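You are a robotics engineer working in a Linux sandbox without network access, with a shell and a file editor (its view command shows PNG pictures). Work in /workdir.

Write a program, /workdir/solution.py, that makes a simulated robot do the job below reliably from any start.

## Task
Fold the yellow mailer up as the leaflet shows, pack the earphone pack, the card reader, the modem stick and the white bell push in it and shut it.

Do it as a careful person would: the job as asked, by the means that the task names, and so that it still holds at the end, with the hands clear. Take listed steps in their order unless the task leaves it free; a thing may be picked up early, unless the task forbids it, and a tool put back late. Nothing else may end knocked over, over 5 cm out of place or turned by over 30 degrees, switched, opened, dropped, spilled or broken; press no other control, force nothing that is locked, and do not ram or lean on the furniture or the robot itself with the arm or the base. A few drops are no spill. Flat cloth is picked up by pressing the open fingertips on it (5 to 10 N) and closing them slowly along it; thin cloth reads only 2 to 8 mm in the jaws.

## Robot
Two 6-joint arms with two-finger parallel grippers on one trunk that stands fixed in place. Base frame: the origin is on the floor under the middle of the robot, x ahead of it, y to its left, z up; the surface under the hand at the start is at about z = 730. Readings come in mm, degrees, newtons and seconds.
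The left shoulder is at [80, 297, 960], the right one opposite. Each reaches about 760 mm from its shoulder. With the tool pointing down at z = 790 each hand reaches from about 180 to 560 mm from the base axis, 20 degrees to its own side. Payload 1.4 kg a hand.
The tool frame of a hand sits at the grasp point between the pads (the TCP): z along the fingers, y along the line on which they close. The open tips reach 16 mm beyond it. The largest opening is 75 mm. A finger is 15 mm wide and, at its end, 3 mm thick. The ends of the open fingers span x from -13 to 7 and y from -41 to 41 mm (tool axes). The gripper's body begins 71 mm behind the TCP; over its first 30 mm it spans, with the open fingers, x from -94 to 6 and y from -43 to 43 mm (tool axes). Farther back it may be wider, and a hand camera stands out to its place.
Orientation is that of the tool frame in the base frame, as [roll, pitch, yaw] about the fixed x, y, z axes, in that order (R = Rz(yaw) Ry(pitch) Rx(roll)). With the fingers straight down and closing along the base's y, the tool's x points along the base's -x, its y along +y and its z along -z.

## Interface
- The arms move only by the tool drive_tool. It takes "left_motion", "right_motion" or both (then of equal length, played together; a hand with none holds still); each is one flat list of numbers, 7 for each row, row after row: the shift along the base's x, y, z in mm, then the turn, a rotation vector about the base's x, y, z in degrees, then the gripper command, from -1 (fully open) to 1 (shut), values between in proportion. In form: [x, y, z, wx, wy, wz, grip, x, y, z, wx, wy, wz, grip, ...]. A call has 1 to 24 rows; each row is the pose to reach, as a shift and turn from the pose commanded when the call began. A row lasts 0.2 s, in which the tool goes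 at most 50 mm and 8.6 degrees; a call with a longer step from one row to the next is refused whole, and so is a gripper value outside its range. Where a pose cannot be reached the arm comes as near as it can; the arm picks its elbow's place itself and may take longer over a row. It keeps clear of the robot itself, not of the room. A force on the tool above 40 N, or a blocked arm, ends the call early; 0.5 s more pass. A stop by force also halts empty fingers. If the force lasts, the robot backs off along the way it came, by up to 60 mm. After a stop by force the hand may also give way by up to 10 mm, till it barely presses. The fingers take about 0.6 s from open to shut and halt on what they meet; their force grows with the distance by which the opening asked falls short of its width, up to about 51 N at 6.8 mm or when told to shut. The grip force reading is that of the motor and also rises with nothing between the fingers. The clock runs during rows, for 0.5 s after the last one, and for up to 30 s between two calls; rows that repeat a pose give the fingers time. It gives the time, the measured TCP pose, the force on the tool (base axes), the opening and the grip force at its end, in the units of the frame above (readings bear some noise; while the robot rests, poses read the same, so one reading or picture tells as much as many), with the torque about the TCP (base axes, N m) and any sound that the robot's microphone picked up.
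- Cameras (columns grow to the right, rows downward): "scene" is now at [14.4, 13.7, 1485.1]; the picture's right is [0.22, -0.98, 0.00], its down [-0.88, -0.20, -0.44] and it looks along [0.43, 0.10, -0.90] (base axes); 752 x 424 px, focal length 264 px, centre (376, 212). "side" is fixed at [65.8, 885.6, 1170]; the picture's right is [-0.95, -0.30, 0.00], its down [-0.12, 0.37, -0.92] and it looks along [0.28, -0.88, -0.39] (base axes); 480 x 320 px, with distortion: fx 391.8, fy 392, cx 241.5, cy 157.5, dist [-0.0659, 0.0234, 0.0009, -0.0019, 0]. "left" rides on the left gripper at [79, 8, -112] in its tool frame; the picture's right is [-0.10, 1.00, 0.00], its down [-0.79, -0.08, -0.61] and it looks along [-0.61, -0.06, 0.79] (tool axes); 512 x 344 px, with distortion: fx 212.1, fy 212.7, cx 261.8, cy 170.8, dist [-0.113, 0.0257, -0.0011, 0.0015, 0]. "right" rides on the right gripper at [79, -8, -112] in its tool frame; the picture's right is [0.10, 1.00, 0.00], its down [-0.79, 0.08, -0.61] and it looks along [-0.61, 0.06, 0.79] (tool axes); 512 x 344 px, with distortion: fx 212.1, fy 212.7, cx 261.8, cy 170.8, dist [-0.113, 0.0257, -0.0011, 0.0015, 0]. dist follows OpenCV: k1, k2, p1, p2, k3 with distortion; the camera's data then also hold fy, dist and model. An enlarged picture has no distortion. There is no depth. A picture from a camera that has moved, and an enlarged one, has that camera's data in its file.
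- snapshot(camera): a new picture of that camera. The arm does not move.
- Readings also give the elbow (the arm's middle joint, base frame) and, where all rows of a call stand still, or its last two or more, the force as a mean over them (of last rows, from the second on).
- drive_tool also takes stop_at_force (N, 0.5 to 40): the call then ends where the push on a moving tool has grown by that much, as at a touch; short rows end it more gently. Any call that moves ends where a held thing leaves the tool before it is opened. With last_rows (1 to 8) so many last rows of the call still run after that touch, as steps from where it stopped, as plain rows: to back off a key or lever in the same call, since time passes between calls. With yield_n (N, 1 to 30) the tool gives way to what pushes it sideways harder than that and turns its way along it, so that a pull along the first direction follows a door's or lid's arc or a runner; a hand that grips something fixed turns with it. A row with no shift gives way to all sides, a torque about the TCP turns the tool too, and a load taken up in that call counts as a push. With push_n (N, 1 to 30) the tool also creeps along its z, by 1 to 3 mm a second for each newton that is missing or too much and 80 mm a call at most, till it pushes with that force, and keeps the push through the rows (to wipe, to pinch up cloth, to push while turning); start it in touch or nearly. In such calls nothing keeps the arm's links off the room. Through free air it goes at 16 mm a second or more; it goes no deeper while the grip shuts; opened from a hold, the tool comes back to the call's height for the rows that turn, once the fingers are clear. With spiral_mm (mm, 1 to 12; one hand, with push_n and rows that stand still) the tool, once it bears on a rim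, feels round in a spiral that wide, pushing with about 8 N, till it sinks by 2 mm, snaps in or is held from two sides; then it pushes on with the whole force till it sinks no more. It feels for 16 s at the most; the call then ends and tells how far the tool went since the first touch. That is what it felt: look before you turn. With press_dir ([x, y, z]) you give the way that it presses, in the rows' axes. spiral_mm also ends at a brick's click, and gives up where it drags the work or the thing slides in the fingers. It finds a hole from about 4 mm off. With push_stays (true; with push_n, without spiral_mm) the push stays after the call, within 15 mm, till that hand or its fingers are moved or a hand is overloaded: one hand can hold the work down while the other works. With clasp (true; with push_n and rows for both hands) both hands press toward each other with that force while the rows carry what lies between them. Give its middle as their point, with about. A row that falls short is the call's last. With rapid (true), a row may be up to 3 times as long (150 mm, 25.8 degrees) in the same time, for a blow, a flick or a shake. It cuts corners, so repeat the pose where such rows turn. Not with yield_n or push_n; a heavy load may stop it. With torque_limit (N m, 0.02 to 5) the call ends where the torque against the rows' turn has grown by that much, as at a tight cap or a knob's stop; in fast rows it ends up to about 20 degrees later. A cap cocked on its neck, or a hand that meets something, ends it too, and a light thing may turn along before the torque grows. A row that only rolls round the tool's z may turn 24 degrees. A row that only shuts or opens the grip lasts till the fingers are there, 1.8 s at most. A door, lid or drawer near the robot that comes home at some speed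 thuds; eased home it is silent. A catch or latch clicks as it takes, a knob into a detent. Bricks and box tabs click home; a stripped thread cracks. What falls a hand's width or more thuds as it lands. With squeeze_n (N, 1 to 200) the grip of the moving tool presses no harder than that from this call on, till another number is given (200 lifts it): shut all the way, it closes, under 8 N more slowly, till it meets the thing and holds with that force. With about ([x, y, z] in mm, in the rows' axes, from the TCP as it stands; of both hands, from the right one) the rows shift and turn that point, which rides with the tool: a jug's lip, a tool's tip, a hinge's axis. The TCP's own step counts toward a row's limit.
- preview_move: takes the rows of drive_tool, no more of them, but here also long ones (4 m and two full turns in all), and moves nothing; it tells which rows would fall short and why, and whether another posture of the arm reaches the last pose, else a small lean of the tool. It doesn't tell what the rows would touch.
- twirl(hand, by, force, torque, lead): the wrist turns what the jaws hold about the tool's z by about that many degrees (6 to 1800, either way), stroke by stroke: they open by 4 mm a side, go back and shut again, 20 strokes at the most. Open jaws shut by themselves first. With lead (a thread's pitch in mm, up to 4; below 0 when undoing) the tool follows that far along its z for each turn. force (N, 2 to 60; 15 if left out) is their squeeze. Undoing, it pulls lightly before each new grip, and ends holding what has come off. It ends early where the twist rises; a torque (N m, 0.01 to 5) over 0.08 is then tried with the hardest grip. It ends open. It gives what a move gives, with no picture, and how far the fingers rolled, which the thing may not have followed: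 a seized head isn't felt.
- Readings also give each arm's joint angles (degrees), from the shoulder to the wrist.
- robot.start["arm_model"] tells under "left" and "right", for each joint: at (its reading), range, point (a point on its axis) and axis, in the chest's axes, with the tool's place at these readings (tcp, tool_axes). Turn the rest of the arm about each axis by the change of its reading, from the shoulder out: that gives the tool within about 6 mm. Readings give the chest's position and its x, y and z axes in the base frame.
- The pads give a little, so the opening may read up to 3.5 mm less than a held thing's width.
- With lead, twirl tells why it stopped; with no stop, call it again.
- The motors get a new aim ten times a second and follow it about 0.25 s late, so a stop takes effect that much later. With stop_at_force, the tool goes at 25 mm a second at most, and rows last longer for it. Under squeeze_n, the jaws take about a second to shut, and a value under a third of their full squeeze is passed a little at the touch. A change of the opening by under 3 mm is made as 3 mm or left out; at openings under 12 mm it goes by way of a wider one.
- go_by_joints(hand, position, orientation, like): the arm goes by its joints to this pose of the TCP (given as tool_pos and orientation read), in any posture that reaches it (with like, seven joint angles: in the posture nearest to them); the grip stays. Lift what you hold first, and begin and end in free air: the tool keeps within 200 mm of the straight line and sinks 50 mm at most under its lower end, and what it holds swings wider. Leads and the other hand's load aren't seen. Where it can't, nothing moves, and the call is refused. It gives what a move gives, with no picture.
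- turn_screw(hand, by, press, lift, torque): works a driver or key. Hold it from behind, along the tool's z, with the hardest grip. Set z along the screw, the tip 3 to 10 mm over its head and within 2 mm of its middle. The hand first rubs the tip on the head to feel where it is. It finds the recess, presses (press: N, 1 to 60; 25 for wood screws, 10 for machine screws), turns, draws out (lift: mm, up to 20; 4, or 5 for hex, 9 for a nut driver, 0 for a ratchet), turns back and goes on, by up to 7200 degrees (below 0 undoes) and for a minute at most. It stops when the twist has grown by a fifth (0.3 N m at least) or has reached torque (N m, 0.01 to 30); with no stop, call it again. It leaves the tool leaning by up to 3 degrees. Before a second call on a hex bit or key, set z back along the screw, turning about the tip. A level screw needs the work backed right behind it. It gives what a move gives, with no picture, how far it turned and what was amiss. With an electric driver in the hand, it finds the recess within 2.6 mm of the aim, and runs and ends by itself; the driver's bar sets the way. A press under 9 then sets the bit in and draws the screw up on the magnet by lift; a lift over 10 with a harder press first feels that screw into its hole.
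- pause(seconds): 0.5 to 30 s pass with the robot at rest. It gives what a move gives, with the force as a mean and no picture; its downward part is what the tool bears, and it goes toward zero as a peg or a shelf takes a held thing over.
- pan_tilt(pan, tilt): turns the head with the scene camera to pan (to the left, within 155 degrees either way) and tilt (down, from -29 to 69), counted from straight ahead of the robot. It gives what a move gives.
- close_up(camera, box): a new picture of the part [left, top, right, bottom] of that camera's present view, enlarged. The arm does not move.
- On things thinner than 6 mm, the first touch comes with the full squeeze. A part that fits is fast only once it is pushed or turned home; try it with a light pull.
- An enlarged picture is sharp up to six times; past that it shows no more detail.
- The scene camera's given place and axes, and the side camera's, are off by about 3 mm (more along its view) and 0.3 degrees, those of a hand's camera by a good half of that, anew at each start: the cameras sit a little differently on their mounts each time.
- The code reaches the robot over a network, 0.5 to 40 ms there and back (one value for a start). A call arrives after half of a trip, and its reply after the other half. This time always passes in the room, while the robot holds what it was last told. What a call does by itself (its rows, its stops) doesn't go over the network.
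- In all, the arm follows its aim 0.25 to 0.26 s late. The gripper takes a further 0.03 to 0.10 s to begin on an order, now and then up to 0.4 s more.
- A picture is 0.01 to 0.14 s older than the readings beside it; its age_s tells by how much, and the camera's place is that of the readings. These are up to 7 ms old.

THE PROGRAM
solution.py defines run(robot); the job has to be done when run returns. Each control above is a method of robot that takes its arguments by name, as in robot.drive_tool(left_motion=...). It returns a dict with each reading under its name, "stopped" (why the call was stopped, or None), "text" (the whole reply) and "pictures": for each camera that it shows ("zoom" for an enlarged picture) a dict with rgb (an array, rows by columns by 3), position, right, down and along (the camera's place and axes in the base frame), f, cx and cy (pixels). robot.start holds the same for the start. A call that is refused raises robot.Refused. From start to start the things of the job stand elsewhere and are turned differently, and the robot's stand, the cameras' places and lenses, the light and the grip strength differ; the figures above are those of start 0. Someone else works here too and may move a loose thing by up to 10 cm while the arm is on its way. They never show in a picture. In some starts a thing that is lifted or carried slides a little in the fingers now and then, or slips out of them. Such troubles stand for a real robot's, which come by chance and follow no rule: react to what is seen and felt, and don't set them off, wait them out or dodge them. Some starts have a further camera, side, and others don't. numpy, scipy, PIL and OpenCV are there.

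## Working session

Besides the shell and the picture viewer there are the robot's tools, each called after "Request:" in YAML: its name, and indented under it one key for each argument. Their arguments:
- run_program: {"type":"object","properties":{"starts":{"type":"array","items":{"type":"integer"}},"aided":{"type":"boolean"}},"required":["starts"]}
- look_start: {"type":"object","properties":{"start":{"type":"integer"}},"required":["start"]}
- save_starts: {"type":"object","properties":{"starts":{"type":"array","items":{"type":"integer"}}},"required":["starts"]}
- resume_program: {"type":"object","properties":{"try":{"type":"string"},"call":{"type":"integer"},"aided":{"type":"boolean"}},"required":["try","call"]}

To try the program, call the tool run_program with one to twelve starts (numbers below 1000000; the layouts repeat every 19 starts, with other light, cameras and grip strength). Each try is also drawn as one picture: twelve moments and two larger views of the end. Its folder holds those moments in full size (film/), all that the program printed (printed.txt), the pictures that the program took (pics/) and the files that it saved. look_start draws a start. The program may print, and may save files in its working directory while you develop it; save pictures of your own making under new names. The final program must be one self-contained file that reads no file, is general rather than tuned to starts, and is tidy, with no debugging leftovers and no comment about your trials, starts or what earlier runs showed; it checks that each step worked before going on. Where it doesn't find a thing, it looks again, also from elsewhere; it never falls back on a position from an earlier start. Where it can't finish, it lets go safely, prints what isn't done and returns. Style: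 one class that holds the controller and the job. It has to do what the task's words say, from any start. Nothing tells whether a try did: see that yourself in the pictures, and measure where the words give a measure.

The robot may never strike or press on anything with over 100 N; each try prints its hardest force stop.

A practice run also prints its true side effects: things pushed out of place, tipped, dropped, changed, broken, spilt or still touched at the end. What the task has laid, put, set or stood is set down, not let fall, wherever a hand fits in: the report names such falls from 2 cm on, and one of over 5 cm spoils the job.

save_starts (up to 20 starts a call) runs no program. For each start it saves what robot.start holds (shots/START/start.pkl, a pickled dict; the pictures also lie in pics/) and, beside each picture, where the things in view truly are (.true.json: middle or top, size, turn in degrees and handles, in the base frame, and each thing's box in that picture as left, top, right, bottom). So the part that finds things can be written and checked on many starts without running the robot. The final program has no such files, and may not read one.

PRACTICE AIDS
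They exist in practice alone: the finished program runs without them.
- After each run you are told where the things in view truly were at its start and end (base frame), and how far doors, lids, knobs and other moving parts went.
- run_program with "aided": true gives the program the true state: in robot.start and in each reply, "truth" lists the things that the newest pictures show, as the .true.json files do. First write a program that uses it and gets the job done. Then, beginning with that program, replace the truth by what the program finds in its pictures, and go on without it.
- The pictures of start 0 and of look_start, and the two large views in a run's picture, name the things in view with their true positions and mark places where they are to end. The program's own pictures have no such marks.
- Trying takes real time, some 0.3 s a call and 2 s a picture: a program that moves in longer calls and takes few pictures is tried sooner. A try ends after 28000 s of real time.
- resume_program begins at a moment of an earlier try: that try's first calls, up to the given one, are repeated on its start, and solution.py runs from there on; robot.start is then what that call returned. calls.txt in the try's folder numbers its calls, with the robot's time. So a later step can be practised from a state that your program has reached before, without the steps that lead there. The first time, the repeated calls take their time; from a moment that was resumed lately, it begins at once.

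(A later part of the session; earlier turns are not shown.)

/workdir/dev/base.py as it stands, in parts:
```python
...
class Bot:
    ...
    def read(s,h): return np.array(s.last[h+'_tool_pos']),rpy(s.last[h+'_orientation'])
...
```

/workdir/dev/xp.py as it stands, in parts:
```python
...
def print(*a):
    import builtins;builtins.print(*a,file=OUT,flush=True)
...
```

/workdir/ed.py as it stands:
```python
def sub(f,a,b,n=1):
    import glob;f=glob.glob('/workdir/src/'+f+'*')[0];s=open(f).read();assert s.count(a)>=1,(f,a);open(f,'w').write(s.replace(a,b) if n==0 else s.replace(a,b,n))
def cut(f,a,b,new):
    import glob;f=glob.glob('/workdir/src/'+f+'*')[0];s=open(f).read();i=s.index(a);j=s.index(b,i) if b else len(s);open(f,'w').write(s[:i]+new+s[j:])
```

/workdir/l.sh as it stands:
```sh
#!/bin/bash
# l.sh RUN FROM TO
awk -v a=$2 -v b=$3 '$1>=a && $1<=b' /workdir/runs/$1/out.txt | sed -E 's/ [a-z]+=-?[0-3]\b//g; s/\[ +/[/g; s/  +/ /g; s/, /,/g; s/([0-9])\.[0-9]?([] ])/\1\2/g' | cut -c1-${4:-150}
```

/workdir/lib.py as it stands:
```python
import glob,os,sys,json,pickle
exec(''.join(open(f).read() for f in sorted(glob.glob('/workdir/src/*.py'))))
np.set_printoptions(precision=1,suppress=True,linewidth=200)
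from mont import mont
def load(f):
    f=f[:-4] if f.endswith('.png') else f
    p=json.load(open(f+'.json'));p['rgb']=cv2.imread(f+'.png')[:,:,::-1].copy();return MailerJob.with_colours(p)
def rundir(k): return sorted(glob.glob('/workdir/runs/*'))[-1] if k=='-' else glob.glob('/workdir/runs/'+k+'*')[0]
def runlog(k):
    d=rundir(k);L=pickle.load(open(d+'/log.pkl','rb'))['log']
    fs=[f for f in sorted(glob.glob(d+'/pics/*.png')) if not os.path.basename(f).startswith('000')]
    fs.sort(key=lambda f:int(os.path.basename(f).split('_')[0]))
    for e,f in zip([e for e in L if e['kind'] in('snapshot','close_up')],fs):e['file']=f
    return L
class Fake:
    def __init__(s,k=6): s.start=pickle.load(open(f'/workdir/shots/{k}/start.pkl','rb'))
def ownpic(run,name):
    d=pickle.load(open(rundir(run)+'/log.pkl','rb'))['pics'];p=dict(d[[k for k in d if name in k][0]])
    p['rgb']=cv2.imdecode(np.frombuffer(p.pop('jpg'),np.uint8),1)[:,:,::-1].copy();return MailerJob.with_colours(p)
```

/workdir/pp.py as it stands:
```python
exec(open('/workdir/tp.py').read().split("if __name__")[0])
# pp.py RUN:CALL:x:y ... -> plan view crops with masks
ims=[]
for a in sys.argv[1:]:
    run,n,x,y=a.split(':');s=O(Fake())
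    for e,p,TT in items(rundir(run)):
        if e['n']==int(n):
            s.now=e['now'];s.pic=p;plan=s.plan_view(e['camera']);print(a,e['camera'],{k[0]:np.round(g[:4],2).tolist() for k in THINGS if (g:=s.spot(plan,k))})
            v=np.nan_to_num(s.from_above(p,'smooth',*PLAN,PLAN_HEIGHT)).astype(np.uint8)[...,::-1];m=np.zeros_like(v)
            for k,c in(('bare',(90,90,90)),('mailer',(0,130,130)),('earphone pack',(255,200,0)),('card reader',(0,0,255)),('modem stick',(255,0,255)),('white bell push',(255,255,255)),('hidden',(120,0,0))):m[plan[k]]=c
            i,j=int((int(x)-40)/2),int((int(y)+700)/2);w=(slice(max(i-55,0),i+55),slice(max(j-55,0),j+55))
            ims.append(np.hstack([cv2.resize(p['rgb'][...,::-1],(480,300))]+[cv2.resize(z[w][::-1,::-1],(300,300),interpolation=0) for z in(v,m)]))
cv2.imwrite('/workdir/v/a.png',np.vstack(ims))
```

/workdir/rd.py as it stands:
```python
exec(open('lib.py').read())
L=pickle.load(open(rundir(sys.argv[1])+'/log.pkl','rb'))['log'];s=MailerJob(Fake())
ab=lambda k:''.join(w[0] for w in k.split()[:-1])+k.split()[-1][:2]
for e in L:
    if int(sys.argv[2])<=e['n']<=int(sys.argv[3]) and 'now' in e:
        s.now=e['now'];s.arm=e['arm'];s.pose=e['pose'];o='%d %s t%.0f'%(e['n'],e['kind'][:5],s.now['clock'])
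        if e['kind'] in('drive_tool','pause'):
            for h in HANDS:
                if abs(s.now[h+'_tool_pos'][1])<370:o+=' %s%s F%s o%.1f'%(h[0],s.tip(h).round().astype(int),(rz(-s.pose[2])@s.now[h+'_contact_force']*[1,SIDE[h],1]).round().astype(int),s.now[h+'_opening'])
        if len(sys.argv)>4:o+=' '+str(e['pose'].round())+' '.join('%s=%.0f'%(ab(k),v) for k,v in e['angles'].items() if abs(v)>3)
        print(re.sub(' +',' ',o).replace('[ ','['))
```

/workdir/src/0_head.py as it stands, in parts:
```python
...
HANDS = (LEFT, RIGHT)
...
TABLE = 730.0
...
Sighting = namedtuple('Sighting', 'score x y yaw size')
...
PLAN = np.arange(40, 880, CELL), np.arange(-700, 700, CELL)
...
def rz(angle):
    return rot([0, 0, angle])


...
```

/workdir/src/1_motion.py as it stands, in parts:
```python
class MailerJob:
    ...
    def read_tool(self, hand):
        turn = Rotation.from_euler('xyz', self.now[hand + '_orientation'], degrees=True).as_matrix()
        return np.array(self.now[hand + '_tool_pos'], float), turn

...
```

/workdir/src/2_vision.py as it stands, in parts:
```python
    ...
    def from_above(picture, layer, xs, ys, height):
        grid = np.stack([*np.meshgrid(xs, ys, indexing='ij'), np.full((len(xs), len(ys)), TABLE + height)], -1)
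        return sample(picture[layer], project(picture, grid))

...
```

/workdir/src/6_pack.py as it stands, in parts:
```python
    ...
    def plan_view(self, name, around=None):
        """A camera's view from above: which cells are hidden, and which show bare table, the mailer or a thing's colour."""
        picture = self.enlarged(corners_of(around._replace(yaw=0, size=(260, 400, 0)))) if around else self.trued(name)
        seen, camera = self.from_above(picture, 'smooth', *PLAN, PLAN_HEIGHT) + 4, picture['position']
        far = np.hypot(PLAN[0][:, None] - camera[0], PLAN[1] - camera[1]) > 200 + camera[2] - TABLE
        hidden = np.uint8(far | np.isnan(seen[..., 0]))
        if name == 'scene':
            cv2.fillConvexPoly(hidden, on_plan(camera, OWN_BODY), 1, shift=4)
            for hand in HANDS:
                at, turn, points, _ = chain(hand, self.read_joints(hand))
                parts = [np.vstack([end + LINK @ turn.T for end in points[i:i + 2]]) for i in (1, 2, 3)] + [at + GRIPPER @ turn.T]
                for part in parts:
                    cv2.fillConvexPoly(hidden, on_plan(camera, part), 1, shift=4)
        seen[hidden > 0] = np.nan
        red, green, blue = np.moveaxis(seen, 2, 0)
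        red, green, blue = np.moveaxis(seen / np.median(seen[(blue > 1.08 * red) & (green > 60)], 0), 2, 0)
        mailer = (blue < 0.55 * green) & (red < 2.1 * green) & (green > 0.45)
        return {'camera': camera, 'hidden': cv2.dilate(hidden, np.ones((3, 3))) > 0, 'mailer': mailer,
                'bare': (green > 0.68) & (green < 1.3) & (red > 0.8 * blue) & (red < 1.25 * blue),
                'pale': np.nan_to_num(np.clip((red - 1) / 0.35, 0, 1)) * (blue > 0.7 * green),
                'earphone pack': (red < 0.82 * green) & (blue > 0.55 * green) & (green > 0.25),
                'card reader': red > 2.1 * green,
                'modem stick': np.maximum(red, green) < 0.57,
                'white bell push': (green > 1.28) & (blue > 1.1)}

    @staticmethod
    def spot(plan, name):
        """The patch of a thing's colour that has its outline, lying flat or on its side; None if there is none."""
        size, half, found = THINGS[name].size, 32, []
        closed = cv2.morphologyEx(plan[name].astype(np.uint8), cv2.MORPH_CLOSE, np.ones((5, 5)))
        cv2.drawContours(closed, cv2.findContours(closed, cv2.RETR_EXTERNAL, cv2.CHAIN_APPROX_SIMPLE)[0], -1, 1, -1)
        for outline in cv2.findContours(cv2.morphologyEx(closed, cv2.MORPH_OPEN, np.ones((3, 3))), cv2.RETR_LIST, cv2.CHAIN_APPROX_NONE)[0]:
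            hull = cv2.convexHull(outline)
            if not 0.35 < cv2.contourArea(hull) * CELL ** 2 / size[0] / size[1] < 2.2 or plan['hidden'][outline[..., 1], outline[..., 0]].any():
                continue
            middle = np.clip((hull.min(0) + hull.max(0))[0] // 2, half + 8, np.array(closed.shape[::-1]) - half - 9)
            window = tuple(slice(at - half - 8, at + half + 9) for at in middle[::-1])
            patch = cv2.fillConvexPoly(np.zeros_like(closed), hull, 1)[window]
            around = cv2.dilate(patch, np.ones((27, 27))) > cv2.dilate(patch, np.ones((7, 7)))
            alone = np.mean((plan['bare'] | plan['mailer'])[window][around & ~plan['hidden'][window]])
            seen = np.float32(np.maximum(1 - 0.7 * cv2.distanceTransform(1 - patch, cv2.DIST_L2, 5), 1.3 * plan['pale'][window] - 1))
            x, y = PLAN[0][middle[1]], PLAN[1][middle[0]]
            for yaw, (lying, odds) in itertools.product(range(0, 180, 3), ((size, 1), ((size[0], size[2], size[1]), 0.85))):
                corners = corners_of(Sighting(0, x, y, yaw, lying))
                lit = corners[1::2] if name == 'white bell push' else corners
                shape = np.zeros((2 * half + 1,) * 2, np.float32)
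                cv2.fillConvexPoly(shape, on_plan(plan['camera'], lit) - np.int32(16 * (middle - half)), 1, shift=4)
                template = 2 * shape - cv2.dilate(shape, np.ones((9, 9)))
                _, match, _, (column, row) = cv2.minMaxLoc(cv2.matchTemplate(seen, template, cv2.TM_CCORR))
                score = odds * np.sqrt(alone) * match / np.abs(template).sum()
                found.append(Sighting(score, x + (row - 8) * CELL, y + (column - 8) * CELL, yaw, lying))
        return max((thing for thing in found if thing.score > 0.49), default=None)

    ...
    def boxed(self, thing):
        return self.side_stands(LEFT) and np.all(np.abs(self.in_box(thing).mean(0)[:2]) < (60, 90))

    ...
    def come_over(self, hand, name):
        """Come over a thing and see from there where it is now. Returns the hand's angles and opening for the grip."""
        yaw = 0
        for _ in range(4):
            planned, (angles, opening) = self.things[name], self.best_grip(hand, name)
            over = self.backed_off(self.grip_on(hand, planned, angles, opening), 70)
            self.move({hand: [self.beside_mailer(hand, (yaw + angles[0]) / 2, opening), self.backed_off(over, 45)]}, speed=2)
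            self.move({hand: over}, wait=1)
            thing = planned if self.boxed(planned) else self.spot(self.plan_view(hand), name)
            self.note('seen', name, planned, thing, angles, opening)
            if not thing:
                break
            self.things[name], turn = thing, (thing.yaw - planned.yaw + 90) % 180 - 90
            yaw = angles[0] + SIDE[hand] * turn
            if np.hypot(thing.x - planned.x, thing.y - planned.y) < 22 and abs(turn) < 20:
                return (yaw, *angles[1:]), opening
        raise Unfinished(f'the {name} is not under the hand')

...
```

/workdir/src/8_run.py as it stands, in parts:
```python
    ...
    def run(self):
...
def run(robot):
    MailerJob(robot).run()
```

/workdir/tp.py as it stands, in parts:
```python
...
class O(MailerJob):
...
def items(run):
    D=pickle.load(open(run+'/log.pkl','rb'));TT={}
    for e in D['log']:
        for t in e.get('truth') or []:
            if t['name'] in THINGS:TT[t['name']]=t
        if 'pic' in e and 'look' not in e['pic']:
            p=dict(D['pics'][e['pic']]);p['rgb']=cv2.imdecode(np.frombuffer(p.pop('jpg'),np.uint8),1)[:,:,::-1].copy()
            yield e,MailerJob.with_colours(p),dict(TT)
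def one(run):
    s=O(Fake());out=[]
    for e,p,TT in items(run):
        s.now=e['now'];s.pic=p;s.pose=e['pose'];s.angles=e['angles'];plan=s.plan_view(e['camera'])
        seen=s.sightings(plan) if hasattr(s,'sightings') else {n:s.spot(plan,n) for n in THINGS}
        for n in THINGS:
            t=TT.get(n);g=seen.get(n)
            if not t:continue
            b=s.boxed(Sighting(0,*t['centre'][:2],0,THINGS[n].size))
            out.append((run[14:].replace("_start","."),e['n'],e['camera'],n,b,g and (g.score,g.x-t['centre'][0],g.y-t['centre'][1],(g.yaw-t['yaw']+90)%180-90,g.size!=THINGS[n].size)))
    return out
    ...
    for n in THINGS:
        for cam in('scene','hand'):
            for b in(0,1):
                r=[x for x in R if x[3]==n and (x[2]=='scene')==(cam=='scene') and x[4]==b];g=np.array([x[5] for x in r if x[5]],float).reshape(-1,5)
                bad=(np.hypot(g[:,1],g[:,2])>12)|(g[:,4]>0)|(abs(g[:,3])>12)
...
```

```bash
cd /workdir && cat > /tmp/st.py <<'E'
exec(open('/workdir/tp.py').read().split("if __name__")[0])
def one(run):
    s=O(Fake());o=[];done=set()
    for e,p,TT in items(run):
        t=TT.get('white bell push')
        if not t:continue
        c=np.array(t['centre'])
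        if e['camera']!='scene' and np.linalg.norm(c-p['position'])>260:continue
        s.angles=e['angles'];s.pose=e['pose'];b=bool(s.boxed(Sighting(0,*c[:2],0,(1,1,1))))
        if (e['camera'],b) in done:continue
        seen=s.from_above(p,'smooth',*PLAN,18)+4
        far=np.hypot(PLAN[0][:,None]-p['position'][0],PLAN[1]-p['position'][1])>200+p['position'][2]-TABLE;seen[far]=np.nan
        r,g,bl=np.moveaxis(seen,2,0);tb=(bl>1.08*r)&(g>60);med=np.median(seen[tb],0);seen=np.nan_to_num(seen/med)
        r,g,bl=np.moveaxis(seen,2,0);tb=np.float32((abs(r/bl-1)<.15)&(g>.55)&(g<1.6))
        light=(cv2.GaussianBlur(g*tb,(0,0),10)+.01)/(cv2.GaussianBlur(tb,(0,0),10)+.01);seen=seen/light[...,None]
        G=np.stack(np.meshgrid(*PLAN,indexing='ij'),-1)-c[:2];L=G@rz(t['yaw'])[:2,:2];m=(abs(L[...,0])<27)&(abs(L[...,0])>15)&(abs(L[...,1])<8)
        if np.median(seen[m][:,1])<.8:continue
        done.add((e['camera'],b))
        o.append('%s %s%s med%s bell %s'%(run[-9:],e['camera'][0],'B'*b,med.astype(int),(100*np.percentile(seen[m],15,axis=0)).astype(int)))
    return o
from multiprocessing import Pool
for o in Pool(2).map(one,sorted(glob.glob('/workdir/runs/06[78]*'))):print(' | '.join(x[10:] for x in o))
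E
OMP_NUM_THREADS=1 python3 -W ignore /tmp/st.py
```

```text
s med[143 164 178] bell [197 171 157] | l med[148 169 175] bell [210 184 177] | sB med[142 164 178] bell [178 151 127]
s med[122 144 164] bell [165 139 121]
s med[134 149 160] bell [190 167 152]
s med[115 140 159] bell [199 165 145] | l med[107 127 141] bell [203 167 140]
s med[ 93 118 139] bell [233 189 164] | l med[117 146 168] bell [220 178 150] | sB med[ 93 119 140] bell [193 155 130]
s med[126 147 157] bell [189 159 146] | l med[119 142 156] bell [199 169 149] | sB med[126 147 157] bell [182 148 122]
s med[ 97 123 140] bell [230 191 163] | l med[135 160 177] bell [228 193 173] | sB med[102 131 153] bell [187 149 123]
s med[116 142 168] bell [194 160 138] | l med[123 152 180] bell [191 155 128]
s med[122 138 146] bell [162 146 132] | l med[108 121 130] bell [0 0 0]
s med[103 123 132] bell [187 154 130]
s med[148 166 179] bell [176 157 146]
s med[131 151 158] bell [182 155 142] | l med[108 128 138] bell [203 166 141] | sB med[128 148 155] bell [196 157 128]
s med[105 121 133] bell [250 205 172] | l med[ 87 106 120] bell [255 209 175] | sB med[105 122 136] bell [210 166 133]
s med[134 166 191] bell [175 141 122] | l med[136 164 189] bell [188 155 131]
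```

```bash
cd /workdir && python3 - <<'E'
from ed import *
sub('6',"""        red, green, blue = np.moveaxis(seen / np.median(seen[(blue > 1.08 * red) & (green > 60)], 0), 2, 0)
""","""        red, green, blue = colours = np.moveaxis(seen / np.median(seen[(blue > 1.06 * red) & (green > 45)], 0), 2, 0)
        table = (np.abs(red / blue - 1) < 0.15) & (green > 0.55) & (green < 1.6)
        lit, share = (cv2.GaussianBlur(np.float32(np.where(table, layer, 0)), (0, 0), 10) + 0.01 for layer in (green, 1))
        red, green, blue = colours * share / lit
""")
sub('6',"def spot(plan, name):","def spot(plan, name, least=0.49):")
sub('6',"thing.score > 0.49)","thing.score > least)")
sub('6',"self.spot(self.plan_view(hand), name)","self.spot(self.plan_view(hand), name, 0.35)")
s=open('tp.py').read()
s=s.replace("            if not t:continue\n","            if not t or e['camera'] in HANDS and not g and np.linalg.norm(np.array(t['centre'])-s.read_tool(e['camera'])[0])>110:continue\n").replace("plan=s.plan_view(e['camera'])","e['camera']=e['camera'] or 'scene';plan=s.plan_view(e['camera'])").replace("e['n'],e['camera'],n,b","e['n'],'close' if 'close' in e['pic'] else e['camera'],n,b").replace("for cam in('scene','hand')","for cam in('scene','close','hand')").replace("(x[2]=='scene')==(cam=='scene')","x[2] in(HANDS if cam=='hand' else[cam])")
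open('tp.py','w').write(s)
E
sed -i "s/plan=s.plan_view(e\['camera'\])/plan=s.plan_view(e['camera'] or 'scene')/; s/s.spot(plan,k)/s.spot(plan,k,.2)/" pp.py
OMP_NUM_THREADS=1 python3 -W ignore tp.py 067 068
```

```text
modem scene table 107 / 111 score [61. 69.] err [-2.1 -1.4 -1.7] [3.3 3.  1.9] bad 0 []
modem scene box 43 / 43 score [53. 58.] err [ 3.5 -2.   1.1] [1.8 1.8 2.6] bad 0 []
modem close table 14 / 71 score [71. 77.] err [-2.5 -0.6 -1.7] [3.7 5.1 1.2] bad 0 []
modem close box 24 / 33 score [62. 66.] err [2.3 0.6 1.3] [2.9 1.2 1.5] bad 0 []
modem hand table 21 / 21 score [67. 71.] err [ 1.2 -1.3 -1.1] [3.8 5.7 1.7] bad 0 []
white scene table 96 / 117 score [73. 80.] err [-3.1 -2.2 -0.5] [2.7 1.9 1.5] bad 0 []
white scene box 25 / 37 score [61. 80.] err [ 0.4 -0.6 -0.4] [2.3 1.6 1.3] bad 0 []
white close table 29 / 77 score [76. 81.] err [-3.2 -0.1  0.4] [3.2 2.  1.3] bad 0 []
white close box 21 / 27 score [74. 76.] err [-1.   1.8 -0.7] [2.6 3.  1.4] bad 0 []
white hand table 36 / 36 score [59. 79.] err [-2.3  0.5 -0. ] [2.3 2.5 2.4] bad 0 []
white hand box 3 / 3 score [66. 68.] err [ 0.   0.3 -1.3] [0.8 0.9 0.9] bad 0 []
card  scene table 96 / 126 score [65. 78.] err [ 0.2 -1.1  0.4] [2.4 2.2 1.8] bad 0 []
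card  scene box 28 / 28 score [67. 73.] err [ 4.  -0.9 -2.4] [1.6 1.2 2.2] bad 0 []
card  close table 31 / 83 score [62. 81.] err [-0.6  1.1  0.3] [2.5 2.  2.1] bad 0 []
card  close box 18 / 21 score [71. 71.] err [0.1 1.6 0.3] [3.1 2.9 0.6] bad 0 []
card  hand table 23 / 23 score [56. 70.] err [-1.5 -0.3  0.3] [2.8 2.4 2.7] bad 0 []
card  hand box 2 / 2 score [67. 67.] err [4. 5. 0.] [0. 0. 0.] bad 1 [('067.6', 592, 49, -60)]
earph scene table 127 / 133 score [51. 69.] err [-0.3 -2.   0.1] [2.9 2.6 2.8] bad 0 []
earph scene box 5 / 21 score [52. 53.] err [ 2.8 -2.8  0.6] [2.2 1.6 2.3] bad 0 []
earph close table 29 / 89 score [58. 71.] err [-1.5  0.  -0.1] [2.4 3.5 1.5] bad 0 []
earph close box 15 / 15 score [62. 62.] err [ 3.1 -0.3 -0.7] [3.1 2.6 1.2] bad 0 []
earph hand table 31 / 36 score [57. 74.] err [-0.8 -1.  -0.3] [3.9 3.3 2. ] bad 2 [('067.11', 56, 49, -4), ('067.11', 69, 49, -4)]
earph hand box 3 / 3 score [53. 53.] err [ 4. -7.  9.] [1. 1. 2.] bad 1 [('067.6', 546, 49, 16)]
```

```bash
cd /workdir && sed -i 's/least=0.49/least=0.5/' src/6_pack.py; ./l.sh 068_start31 78 157; for r in 19 26 32 33; do grep -E "swung|== started" runs/068_start$r/out.txt | cut -c1-150; done; python3 rd.py 068_start31 104 122 1; ./l.sh 068_start26 317 340
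```

```text
78 shelf r [-89 69 62 ] F [-2 1 3] o20 M[419,62,755],19,t23 ba=22
79 pinched r [-80 68 73] F [-2 2 4] o2 M[419,63,757],19,t24 ba=24 fr=10
80 stood r [-58 69 40] F [-8 2 6] o2 M[414,61,731],19,t0 fr=90
87 carried r [-59 64 41] F [-2 1 4] o2 M[375,2,735],0,t2 ba=5 fr=88
90 hold l [106 27 2] F [-2 2 21] o0 M[374,1,732],1,t0 fr=88
91 swung r [25 65 154] F [-9 1 0] o2 M[412,2,789],1,t67 ba=67 fr=29
99 carried r [-60 65 40] F [1 0 6] o2 M[375,-1,732],0,t0 ba=28 fr=89
105 look [0 0 0] M[376,1,732],0,t0 
105 == started t=128 M[376,1,732],0,t0
108 hold r [-2 195 4] F [-5 0 22] o74 M[376,1,732],0,t0 ba=28 fr=55
116 creased 144 r138 [0 0 ] l [-48 105 84] F [6 0 0] o40 M[376,1,732],0,t0 fr=54
122 look [0 -2 0] M[376,2,732],0,t0 
125 hold r [-2 195 4] F [-1 0 20] o74 M[376,2,732],0,t0 ba=21 fr=54
134 creased 143 r136 [-0 0] l [-46 105 83] F [-3 1 1] o40 M[376,2,732],0,t0 fr=54
140 look [0 0 0] M[376,2,732],0,t0 
143 hold r [-2 198 4] F [-1 2 21] o74 M[376,2,732],0,t0 ba=21 fr=54
151 creased 138 r138 [0 0] l [-40 106 94] F [4 -1 1] o40 M[376,2,732],0,t0 fr=53
157 look [0 -2 0] M[376,3,732],0,t0 
157 UNFINISHED creasing the back wall did not work
157 end t=223 real=421
96 swung l [ 20.9  69.8 155.3] F [-9  4 -1] o3 M[404, 1, 788],0,t65 ba=65 fr=32 li=1 rou=1
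109 == started t=143 M[382, -5, 732],0,t0 
305 swung l [ 24.2  66.2 155.6] F [-9  0 -1] o3 M[358, -4, 788],-1,t66 ba=65 fr=31 lou=2 li=8 rou=2
317 == started t=437 M[389, -5, 732],0,t0 lbea=1
63 swung r [ 21.5  70.2 156.6] F [-9  3  0] o3 M[412, 0, 788],0,t65 ba=65 fr=32 li=1
77 == started t=101 M[388, 3, 732],0,t0 
200 swung l [ 21.9  68.7 156. ] F [-9  2  0] o3 M[411, -1, 788],0,t67 ba=66 fr=30 lou=1 rou=1
213 == started t=285 M[381, -3, 732],0,t0 lbea=1
104 drive t128 [372. 0. 0.]fr=56 ba=28
105 close t128 [372. 0. 0.]fr=56 ba=28
106 drive t131 r[0 193 17] F[1 0 2] o74.5 [376. 0. 0.]fr=54 ba=25
107 drive t132 r[-1 194 6] F[1 1 4] o74.4 [376. 0. 0.]fr=54 ba=25
108 drive t134 r[-3 196 5] F[-5 0 22] o74.4 [376. 0. 0.]fr=54 ba=25
109 drive t136 l[222 135 70] F[-3 1 0] o40.0 r[-3 196 5] F[-1 2 21] o74.4 [376. 0. 0.]fr=54 ba=78
110 drive t137 l[220 107 36] F[8 0 -1] o40.0 r[-3 196 5] F[-2 2 22] o74.4 [376. 0. 0.]fr=54 ba=78
111 drive t139 l[164 103 103] F[11 1 -1] o40.0 r[-3 196 5] F[-2 1 22] o74.4 [376. 0. 0.]fr=54 ba=78
112 drive t140 l[119 103 138] F[11 -1 0] o40.0 r[-3 196 5] F[-2 2 21] o74.4 [376. 0. 0.]fr=54 ba=78
113 drive t141 l[64 103 153] F[10 -1 0] o40.0 r[-3 196 5] F[-3 2 22] o74.4 [376. 0. 0.]fr=54 ba=78
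114 drive t142 l[11 105 146] F[8 1 0] o40.0 r[-3 196 5] F[-3 2 21] o74.4 [376. 0. 0.]fr=54 ba=78
115 drive t143 l[-37 105 122] F[6 1 0] o40.0 r[-3 196 5] F[-2 1 21] o74.4 [376. 0. 0.]fr=54 ba=78
116 drive t144 l[-69 105 86] F[6 0 0] o40.0 r[-3 196 5] F[-2 1 21] o74.4 [376. 0. 0.]fr=54 ba=78
117 pause t151 l[-69 105 86] F[5 0 -1] o40.0 r[-3 195 5] F[-2 1 22] o74.4 [376. 0. 0.]fr=54 ba=78
118 drive t154 l[111 104 143] F[-10 0 -1] o40.0 r[-3 195 5] F[-3 2 22] o74.4 [376. 0. 0.]fr=54 ba=78
119 drive t155 l[114 170 216] F[-8 -1 -4] o40.0 r[-3 195 5] F[-3 1 22] o74.4 [376. 0. 0.]fr=54 ba=78
120 drive t157 l[114 170 216] F[-5 -1 -1] o40.0 r[0 256 98] F[1 -1 -3] o74.5 [376. 0. 0.]fr=54 ba=78
121 drive t159 [376. 0. 0.]fr=54 ba=78
122 close t159 [376. 0. 0.]fr=54 ba=78
317 look [-5 0 0] M[389,-5,732],0,t0 !!lbea=-6/1
317 == started t=437 M[389,-5,732],0,t0
320 hold r [-3 197 4] F [0 1 21] o75 M[389,-5,732],0,t0 ba=27 fr=54
328 creased 143 r136 [0 0] l [-46 104 83] F [4 1 0] o40 M[389,-5,732],1,t0 fr=54
334 look [-5 0 0] M[389,-5,732],1,t0 !!lbea=-6/1
337 hold r [-3 197 4] F [1 3 21] o75 M[389,-5,732],1,t0 ba=29 fr=54
```

```bash
cd /workdir && F='s/ (l|r)(fea|bea)=(89|9[0-9])//g'; ./l.sh 068_start32 180 351 | sed -E "$F" | cut -c1-125; echo; ./l.sh 068_start33 318 345 | sed -E "$F"| cut -c1-125; echo;  ./l.sh 068_start19 215 253 | sed -E "$F"| cut -c1-125
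```

```text
180 look [-3 -2 0] M[389,5,732],1,t0 
180 == s3 t=270 M[389,5,732],1,t0
184 lifted r [-48 44 88] F [-5 2 -1] o2 M[391,6,758],1,t25 ba=58 fr=74
188 down r [-64 49 35] F [1 2 16] o2 M[389,-2,732],0,t0 fr=90 lin=6 lou=11 lto=7
189 miss 4 l [16 123 107] F [0 3 0] o60 M[389,-2,732],0,t0 fr=89 lin=6 lou=72 lto=7
190 miss 4 l [15 63 92] F [0 4 -1] o62 M[389,-2,731],0,t0 fr=89 lin=17 lou=91 lto=39
190 b54 l [15 63 92] F [0 4 -1] o62 M[389,-2,731],0,t0 fr=89 lin=17 lou=91 lto=39
195 back r [45 104 129] F [10 0 -1] o40 M[390,-12,731],2,t0 fr=88 lin=13 lou=90 lto=37
197 b170 l [66 58 67] F [-1 -2 14] o19 M[422,-37,731],-7,t0 ba=60 fr=86 lfea=114 lin=65 lou=92 lto=27
199 clamped l [12 106 4] F [1 1 2] o0 M[418,-61,731],-2,t0 ba=61 fr=81 lin=35 lou=58 lto=22
199 rolling the side walls: the left side wall is not between the jaws
205 look [-3 -1 0] M[421,-64,731],-2,t0 fr=81 lin=34 lou=52 lto=21 !!lin=58/34 lto=40/21
206 look [-4 -1 0] M[421,-64,731],-2,t0 fr=81 lin=34 lou=52 lto=21 !!lin=59/34 lto=40/21
213 carried r [-62 23 35] F [-2 2 4] o2 M[375,1,731],0,t0 ba=61 fr=90 lin=34 lou=52
218 look [-3 -3 0] M[375,1,731],0,t0 lin=34 lou=52 lto=21 !!lin=145/34 lto=41/21
222 lifted l [-47 44 88] F [-5 1 -2] o2 M[379,2,758],0,t25 ba=62 fr=74 lin=34 lou=52 lto=21
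226 down l [-63 47 35 ] F [-3 4 12] o2 M[378,6,732],1,t0 fr=89 lin=34 lou=52 lto=21 rin=6 rou=12 rto=7
227 miss 6 r [15 126 105] F [2 3 4] o60 M[378,6,732],1,t0 fr=88 lin=34 lou=52 lto=21 rin=6 rou=71 rto=7
228 miss 5 r [15 62 91] F [0 3 -2] o62 M[378,6,731],1,t0 fr=88 lin=34 lou=52 lto=21 rin=14 rou=91 rto=46
228 b54 r [15 62 91] F [0 3 -2] o62 M[378,6,731],1,t0 fr=88 lin=34 lou=52 lto=21 rin=14 rou=91 rto=46
233 back l [58 110 133] F [9 2 1] o40 M[363,13,733],5,t1 lbea=88 lin=34 lto=20 rin=10 rou=91 rto=45
235 b170 r [12 96 15] F [-1 -3 6] o20 M[362,6,731],5,t0 ba=83 lbea=88 lin=34 rin=94 rou=90 rto=75
237 clamped r [14 93 12] F [-1 -1 9] o9 M[366,5,732],3,t0 ba=83 fr=83 lin=34 rin=110 rou=90 rto=70
242 squeezed r [18 97 15] F [1 -1 -4] o9 M[373,1,732],1,t0 fr=91 lin=34 lou=50 lto=20 rin=110 rou=90 rto=70
245 == first t=387 M[375,1,732],1,t1 ba=83 fr=91 lin=34 lto=20 rin=110 rou=90 rto=70
247 miss 8 l [8 44 45 ] F [-3 6 3] o54 M[373,2,732],1,t1 lin=80 lou=90 lto=42 rin=110 rou=90 rto=70
248 miss 11 l [7 54 30] F [-1 1 4] o48 M[372,3,732],2,t1 lin=96 lou=88 lto=42 rin=109 rou=90 rto=71
248 b125 l [7 54 30] F [-1 1 4] o48 M[372,3,732],2,t1 lin=96 lou=88 lto=42 rin=109 rou=90 rto=71
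249 STOP stopped in row 11 (left hand): the held thing left the tool; the commanded pose is no []
250 b180 l [10 92 8] F [-1 -1 1] o10 M[373,2,732],1,t1 lin=120 lou=90 lto=60 rin=108 rou=90 rto=72
251 squeezed l [9 97 8 ] F [1 -2 5] o9 M[373,2,732],1,t1 lin=120 lou=90 lto=60 rin=108 rou=90 rto=72
257 seat 12 l [14 95 9] F [-5 3 22] o9 M[373,1,732],1,t1 lin=108 lou=90 lto=72 rin=105 rou=90 rto=75
263 seat 14 l [15 93 9 ] F [-2 5 26] o10 M[374,1,732],1,t0 lin=110 lou=90 lto=69 rin=103 rou=90 rto=78
269 HEARD click,click
269 seat 16 l [16 94 8] F [-5 4 27] o9 M[374,0,732],1,t0 lin=110 lou=90 lto=70 rin=100 rou=90 rto=80
273 home l [20 93 12] F [-3 3 6] o9 M[374,0,731],1,t0 lin=110 lou=90 lto=70 rin=100 rou=90 rto=80
273 == second t=438 M[374,0,731],1,t0 lin=110 lou=90 lto=70 rin=100 rou=90 rto=80
279 seat 12 r [19 95 8] F [-6 3 26] o9 M[374,0,731],1,t0 lin=110 lou=90 lto=70 rin=89 rou=90 rto=91
285 seat 14 r [16 95 6] F [-6 4 30] o9 M[374,0,731],1,t0 lin=110 lou=90 lto=70 rin=90 rou=90 rto=91
291 seat 16 r [17 95 4] F [-4 3 29] o9 M[374,0,731],1,t0 lin=110 lou=90 lto=70 rin=89 rou=90 rto=91
297 seat 18 r [16 95 3] F [-5 4 33] o9 M[374,0,731],1,t0 lin=110 lou=90 lto=70 rin=89 rou=90 rto=92
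301 home r [21 95 11] F [-5 4 11] o8 M[374,0,731],1,t0 lin=110 lou=90 lto=70 rin=89 rou=90 rto=92
308 look [-3 -3 0] M[345,57,731],-3,t0 fr=91 lin=68 lou=52 lto=40 
309 look [-3 -3 0] M[345,57,731],-3,t0 fr=91 lin=68 lou=52 lto=40 
316 carried l [-62 22 34] F [1 1 5] o2 M[376,2,732],0,t0 ba=88 fr=90 lin=68 lou=52 lto=40 rin=89 rto=90
321 look [-4 -2 1] M[376,2,731],0,t0 lin=68 lou=52 lto=40 rin=89 rou=90 rto=90 !!rfea=97/90
324 == first t=511 M[375,4,732],1,t0 ba=88 fr=90 rin=90 rou=90 rto=91
326 miss 12 l [5 45 45 ] F [-3 5 1] o54 M[375,4,731],1,t0 lin=78 lou=90 lto=44 rin=90 rou=90 rto=91
327 miss 15 l [5 55 30] F [-2 3 2] o50 M[375,4,732],1,t0 lin=90 lou=86 lto=50 rin=90 rou=90 rto=91
327 b121 l [5 55 30] F [-2 3 2] o50 M[375,4,732],1,t0 lin=90 lou=86 lto=50 rin=90 rou=90 rto=91
328 b180 l [7 91 6] F [2 -5 0] o10 M[375,4,731],1,t0 lin=117 lou=90 lto=62 rin=90 rou=90 rto=91
329 squeezed l [7 96 6] F [0 -3 5] o8 M[375,4,731],1,t0 lin=118 lou=90 lto=62 rin=90 rou=90 rto=91
333 STOP stopped in row 3 (left hand): the held thing left the tool; the commanded pose is now []
334 HEARD click,click
336 seat 12 l [15 95 8] F [-5 4 26] o9 M[378,4,731],1,t0 lin=100 lou=90 lto=80 rin=90 rou=90 rto=91
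340 home l [18 97 10] F [-4 1 10] o9 M[378,4,731],1,t0 lin=96 lou=90 lto=84 rin=90 rou=90 rto=91
340 == second t=541 M[378,4,731],1,t0 lin=96 lou=90 lto=84 rin=90 rou=90 rto=91
344 home r [24 94 11] F [-6 4 11] o9 M[379,4,731],1,t0 lin=96 lou=90 lto=84 rin=87 rou=90 rto=93
351 look [-4 -1 1] M[380,4,731],1,t0 lin=96 lou=90 lto=83 rin=88 rou=90 rto=92 !!rfea=97/90
351 == s4 t=553 M[380,4,731],1,t0 lin=96 lou=90 lto=83 rin=88 rou=90 rto=92

318 look [0 0 0] M[382,-2,732],0,t0 lbea=88 
318 == s3 t=454 M[382,-2,732],0,t0 lbea=88
322 lifted r [-48 44 86] F [-4 1 -1] o2 M[383,0,758],0,t25 ba=61 fr=74 lbea=88
326 down r [-62 50 34] F [2 1 11] o2 M[383,-6,732],-1,t0 fr=89 lbea=88 lin=7 lou=12 lto=7
327 miss 5 l [13 125 107] F [0 2 7] o60 M[384,-7,732],-1,t0 fr=88 lbea=88 lin=6 lou=74 lto=7
328 miss 4 l [14 61 91] F [-1 3 -3] o62 M[384,-7,731],-1,t0 fr=88 lin=16 lou=90 lto=45
328 b54 l [14 61 91] F [-1 3 -3] o62 M[384,-7,731],-1,t0 fr=88 lin=16 lou=90 lto=45
333 back r [48 104 128] F [10 0 0] o40 M[393,-19,731],8,t0 ba=60 lin=12 lou=90 lto=42
335 b170 l [63 64 67] F [-1 0 14] o20 M[419,-41,731],0,t0 ba=62 fr=81 lbea=100 lfea=117 lin=66 lou=94 lto=28
337 clamped l [16 99 17] F [0 0 3] o0 M[421,-58,731],4,t0 ba=62 fr=81 lbea=88 lin=37 lou=61 lto=24
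337 rolling the side walls: the left side wall is not between the jaws
343 look [0 2 0] M[424,-61,731],4,t0 fr=81 lin=36 lou=53 lto=24 
344 look [-1 2 0] M[424,-61,731],4,t0 fr=81 lin=36 lou=53 lto=24 

215 look [4 4 0] M[384,-4,732],1,t0 
215 == s3 t=312 M[384,-4,732],1,t0
221 carried r [-64 22 34] F [-3 5 6] o2 M[368,-7,731],0,t0 ba=61 fr=90
226 look [4 3 0] M[369,-6,731],0,t0 
230 lifted r [-48 44 87] F [-5 2 0] o2 M[371,-6,757],0,t24 ba=62 fr=75
234 down r [-64 51 35] F [-1 4 17] o2 M[370,-15,732],-1,t0 fr=90 lin=6 lou=11 lto=7
235 miss 4 l [16 122 106 ] F [2 3 4] o60 M[370,-15,732],-1,t0 fr=89 lin=6 lou=74 lto=7
236 miss 5 l [15 62 92] F [-2 5 -4] o64 M[370,-15,731],-1,t0 fr=89 lin=15 lou=91 lto=46
236 b54 l [15 62 92] F [-2 5 -4] o64 M[370,-15,731],-1,t0 fr=89 lin=15 lou=91 lto=46
241 back r [51 105 131] F [7 1 0] o40 M[364,-24,731],-3,t0 ba=88 lin=10 lou=90 lto=44 li=7
243 b170 l [13 90 18 ] F [-6 -1 12] o20 M[363,-24,731],-4,t0 ba=87 fr=84 lin=88 lou=89 lto=80 li=7
245 clamped l [16 89 19] F [0 -1 3] o9 M[369,-20,733],-2,t1 ba=87 fr=83 lin=109 lou=90 lto=71 li=6
250 squeezed l [18 92 19] F [-3 4 0] o9 M[371,-17,732],-1,t0 ba=87 fr=91 lin=109 lou=90 lto=71
253 == first t=380 M[372,-17,732],-1,t0 ba=87 fr=91 lin=109 lou=90 lto=71
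```

```bash
cd /workdir && F='s/ (l|r)(fea|bea|in|ou|to)=(8[0-9]|9[0-9])\b//g; s/ (fr|ba)=(89|9[01])//g'; ./l.sh 068_start32 455 562 | sed -E "$F" | grep -v roll; echo; ./l.sh 068_start33 539 691 | sed -E "$F"| grep -v roll; echo;  ./l.sh 068_start19 405 487 | sed -E "$F" | grep -v roll; for r in 19 32 33; do grep -E "creased" runs/068_start$r/out.txt | head -6 | sed -E 's/\[.*t[0-9]//' | tr '\n' '|'; echo; done
```

```text
455 packed e 0.63(402,-48,90)e(0,-4,-2) [-27 13 -73 -13]
455 == s5 t=680 M[412,-3,731],0,t0
471 creased 176 r14 [3 6] l [61 74 131] F [4 9 3] o0 M[419,-8,733],-4,t1 lwi=67 li=11
479 look [-2 -2 0] M[410,0,731],0,t0 lwi=40 !!rfea=97/90
494 creased 173 r40 [0 2] l [52 48 120] F [-7 5 2] o0 M[412,1,731],0,t0 lwi=159 li=-4
502 look [-4 -2 0] M[412,2,731],0,t0 lwi=94 !!rfea=97/90
517 creased 172 r39 [0 2] r [54 49 120] F [-6 6 3] o0 M[413,2,731],0,t0 li=-4 rwi=159
525 look [-4 -2 -1] M[413,1,731],1,t0 lwi=94 rwi=94 !!rfea=97/90
525 == wings t=795 M[413,1,731],1,t0 lwi=94 rwi=94
534 bent l [25 25 185] F [-1 1 9] o2 M[414,1,731],0,t0 fl=80 lwi=94 rwi=94
535 over 9 l [22 25 185] F [0 1 9] o2 M[414,1,731],0,t0 fl=80 lwi=94 li=4 rwi=94
536 over 8 l [23 25 178] F [-1 2 7] o14 M[414,1,731],0,t0 fl=97 lwi=94 li=4
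537 over 7 l [26 26 173] F [-2 2 2] o18 M[414,1,731],0,t0 fl=110 lwi=94
538 over 7 l [30 26 169] F [-2 1 3] o27 M[414,1,731],0,t0 fl=120 lwi=94
546 look [-3 -2 0] M[414,2,731],0,t0 lwi=94 rwi=94 !!rfea=97/90
546 == flap t=838 M[414,2,731],0,t0 lwi=94 rwi=94
555 tucked l [-37 47 87 ] F [1 1 6] o42 M[410,3,731],1,t0 fl=127 lwi=94 li=64
559 shut l [-28 47 64 ] F [1 1 16] o59 M[411,1,731],1,t0 fl=88 lwi=94 li=91
562 look [-4 -2 0] M[411,1,731],1,t0 lwi=94 rwi=94 !!lwi=81/94/90 rwi=69/94
562 == s6 t=871 M[411,1,731],1,t0 lwi=94 rwi=94
562 end t=871 real=2107

539 packed e 0.61(400,-46,90)e(2,1,1) [-24 17 -75 -15]
539 == s5 t=774 M[405,-2,731],-1,t0
556 creased 229 r18 [3 6] l [74 75 134] F [1 9 4] o0 M[413,-8,732],-6,t0 lwi=78 li=8
564 look [0 2 0] M[406,-3,731],-2,t0 lwi=45 
579 creased 173 r41 [0 2] l [54 47 121] F [-4 4 4] o0 M[408,-3,731],-2,t0 lwi=160 li=-5
587 look [0 1 0] M[407,-2,731],-2,t0 lwi=94 
603 creased 203 r16 [3 5] r [70 72 134 ] F [0 10 4] o0 M[414,6,732],3,t0 li=9 rwi=73
611 look [0 1 0] M[409,3,731],-1,t0 lwi=94 rwi=43 
626 creased 174 r42 [0 2] r [54 46 120] F [-5 3 2] o0 M[409,3,731],0,t0 li=-5 rwi=161
634 look [0 1 0] M[409,3,731],0,t0 lwi=94 rwi=95 
634 == wings t=923 M[409,3,731],0,t0 lwi=94 rwi=95
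643 bent l [20 23 185] F [1 2 8] o2 M[413,3,731],0,t0 fl=77 lwi=94 li=6 rwi=95
644 over 9 l [21 23 185] F [-1 1 7] o2 M[413,3,731],0,t0 fl=78 lwi=94 li=6 rwi=95
645 over 8 l [21 23 181] F [-2 2 8] o14 M[413,3,731],0,t0 fl=87 lwi=94 li=6 rwi=95
646 over 7 l [25 24 175] F [-2 0 2] o20 M[413,3,731],0,t0 fl=102 lwi=94 li=4 rwi=95
647 over 7 l [29 25 172] F [-2 1 1] o26 M[413,4,731],0,t0 fl=111 lwi=94 li=4 rwi=95
648 over 7 l [29 25 170] F [-2 -1 6] o26 M[413,4,731],0,t0 fl=115 lwi=94 li=4 rwi=95
649 over 8 l [13 37 117] F [0 -1 2] o26 M[413,4,732],0,t0 lwi=94
657 look [-2 2 0] M[413,3,731],0,t0 lwi=94 rwi=95 
665 bent l [22 25 186] F [1 -1 8] o2 M[415,4,731],0,t0 fl=86 lwi=94 rwi=95
666 over 9 l [20 25 186] F [0 0 8] o2 M[415,4,731],0,t0 fl=86 lwi=94 rwi=95
667 over 8 l [16 27 152] F [-1 3 5] o13 M[415,4,731],0,t0 fl=127 lwi=94 rwi=95
675 look [-1 1 0] M[415,4,731],0,t0 lwi=94 rwi=95 
675 == flap t=1003 M[415,4,731],0,t0 lwi=94 rwi=95
684 tucked l [-38 48 85] F [1 1 5] o42 M[411,6,731],1,t0 fl=124 lwi=94 li=66
688 shut l [-28 47 64] F [0 1 14] o58 M[413,5,731],0,t0 fl=89 lwi=94 li=91
691 look [-1 2 0] M[413,5,731],0,t0 lwi=94 rwi=95 !!rwi=80/95
691 == s6 t=1036 M[413,5,731],0,t0 lwi=94 rwi=95
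691 end t=1036 real=2437

405 packed e 0.62(408,-34,90)e(6,2,-1) [-24 16 -72 -11]
405 == s5 t=576 M[408,4,731],0,t0
420 creased 174 r39 [0 2] l [50 48 119] F [-3 2 4] o0 M[412,4,731],0,t0 lwi=161
428 look [3 4 0] M[412,4,731],0,t0 lwi=96 !!lfea=95/90/90 rwi=-6/1
443 creased 173 r42 [0 2] r [49 45 121 ] F [-3 2 -1] o0 M[412,4,731],0,t0 rwi=164
451 look [4 4 0] M[412,3,731],0,t0 lwi=96 rwi=97 !!lfea=95/90/90
451 == wings t=651 M[412,3,731],0,t0 lwi=96 rwi=97
460 bent l [14 26 186] F [0 -1 9] o2 M[415,4,731],0,t0 fl=74 lwi=96 li=10 rwi=97
461 over 9 l [12 24 186] F [0 0 9] o2 M[415,4,731],0,t0 fl=74 lwi=96 li=11 rwi=97
462 over 8 l [17 25 177] F [-3 3 8] o13 M[415,4,731],0,t0 fl=99 lwi=96 li=9 rwi=97
463 over 7 l [19 26 170] F [-2 -1 4] o22 M[415,4,731],0,t0 fl=113 lwi=96 li=9
471 look [4 4 0] M[415,4,731],0,t0 lwi=96 rwi=96 !!lfea=95/90/90
471 == flap t=692 M[415,4,731],0,t0 lwi=96 rwi=96
480 tucked l [-41 47 86] F [0 1 6] o42 M[419,5,731],0,t0 fl=107 lwi=96 li=70
484 shut l [-32 49 66] F [1 1 15] o58 M[420,5,731],0,t0 fl=89 lwi=96 li=90
487 look [2 4 0] M[420,5,731],0,t0 lwi=96 !!lfea=95/90/90
487 == s6 t=725 M[420,5,731],0,t0 lwi=96
487 end t=725 real=1610
121 creased 141 r132  lwi=8 rbea=-4|141 creased 139 r47  ba=78 fr=138 lbea=-1 lfea=-6 rbea=-1 rfea=-6|161 creased 159 r40  fr=75 lbea=-1 lfea=161 rbea=-1 rfea=-1|175 creased 160 r40  ba=65 lbea=151 lfea=94 lwi=2 li=6 rfea=-1|195 creased 159 r41  fr=74 lbea=89 lfea=94 rbea=-1 rfea=162|209 creased 159 r42  ba=60 lfea=94 li=6 rbea=159 rfea=96|
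88 creased 140 r134  lwi=6 li=9|106 creased 139 r47  ba=75 fr=137 lbea=-1 lfea=-5 rbea=-1 rfea=-5|126 creased 159 r40  fr=75 lbea=-1 lfea=158 rbea=-1 rfea=-1|140 creased 161 r40  ba=60 lbea=151 lfea=93 lwi=1 li=1 rfea=-1|160 creased 161 r39  fr=72 lbea=89 lfea=93 rbea=-1 rfea=163|174 creased 156 r40  ba=57 lfea=93 rbea=155 rfea=96|
225 creased 143 r136  lwi=9 li=11 rbea=-2|244 creased 139 r47  ba=77 fr=138 lbea=-1 lfea=-6 rbea=-1 rfea=-6|264 creased 158 r41  fr=75 lbea=-1 lfea=157 rbea=-1 rfea=-1|278 creased 159 r41  ba=62 lbea=150 lfea=93 lwi=1 li=1 rfea=-1|298 creased 157 r41  fr=73 lbea=88 lfea=93 rbea=-1 rfea=160|312 creased 159 r40  ba=60 lfea=93 li=1 rbea=158 rfea=95|
```

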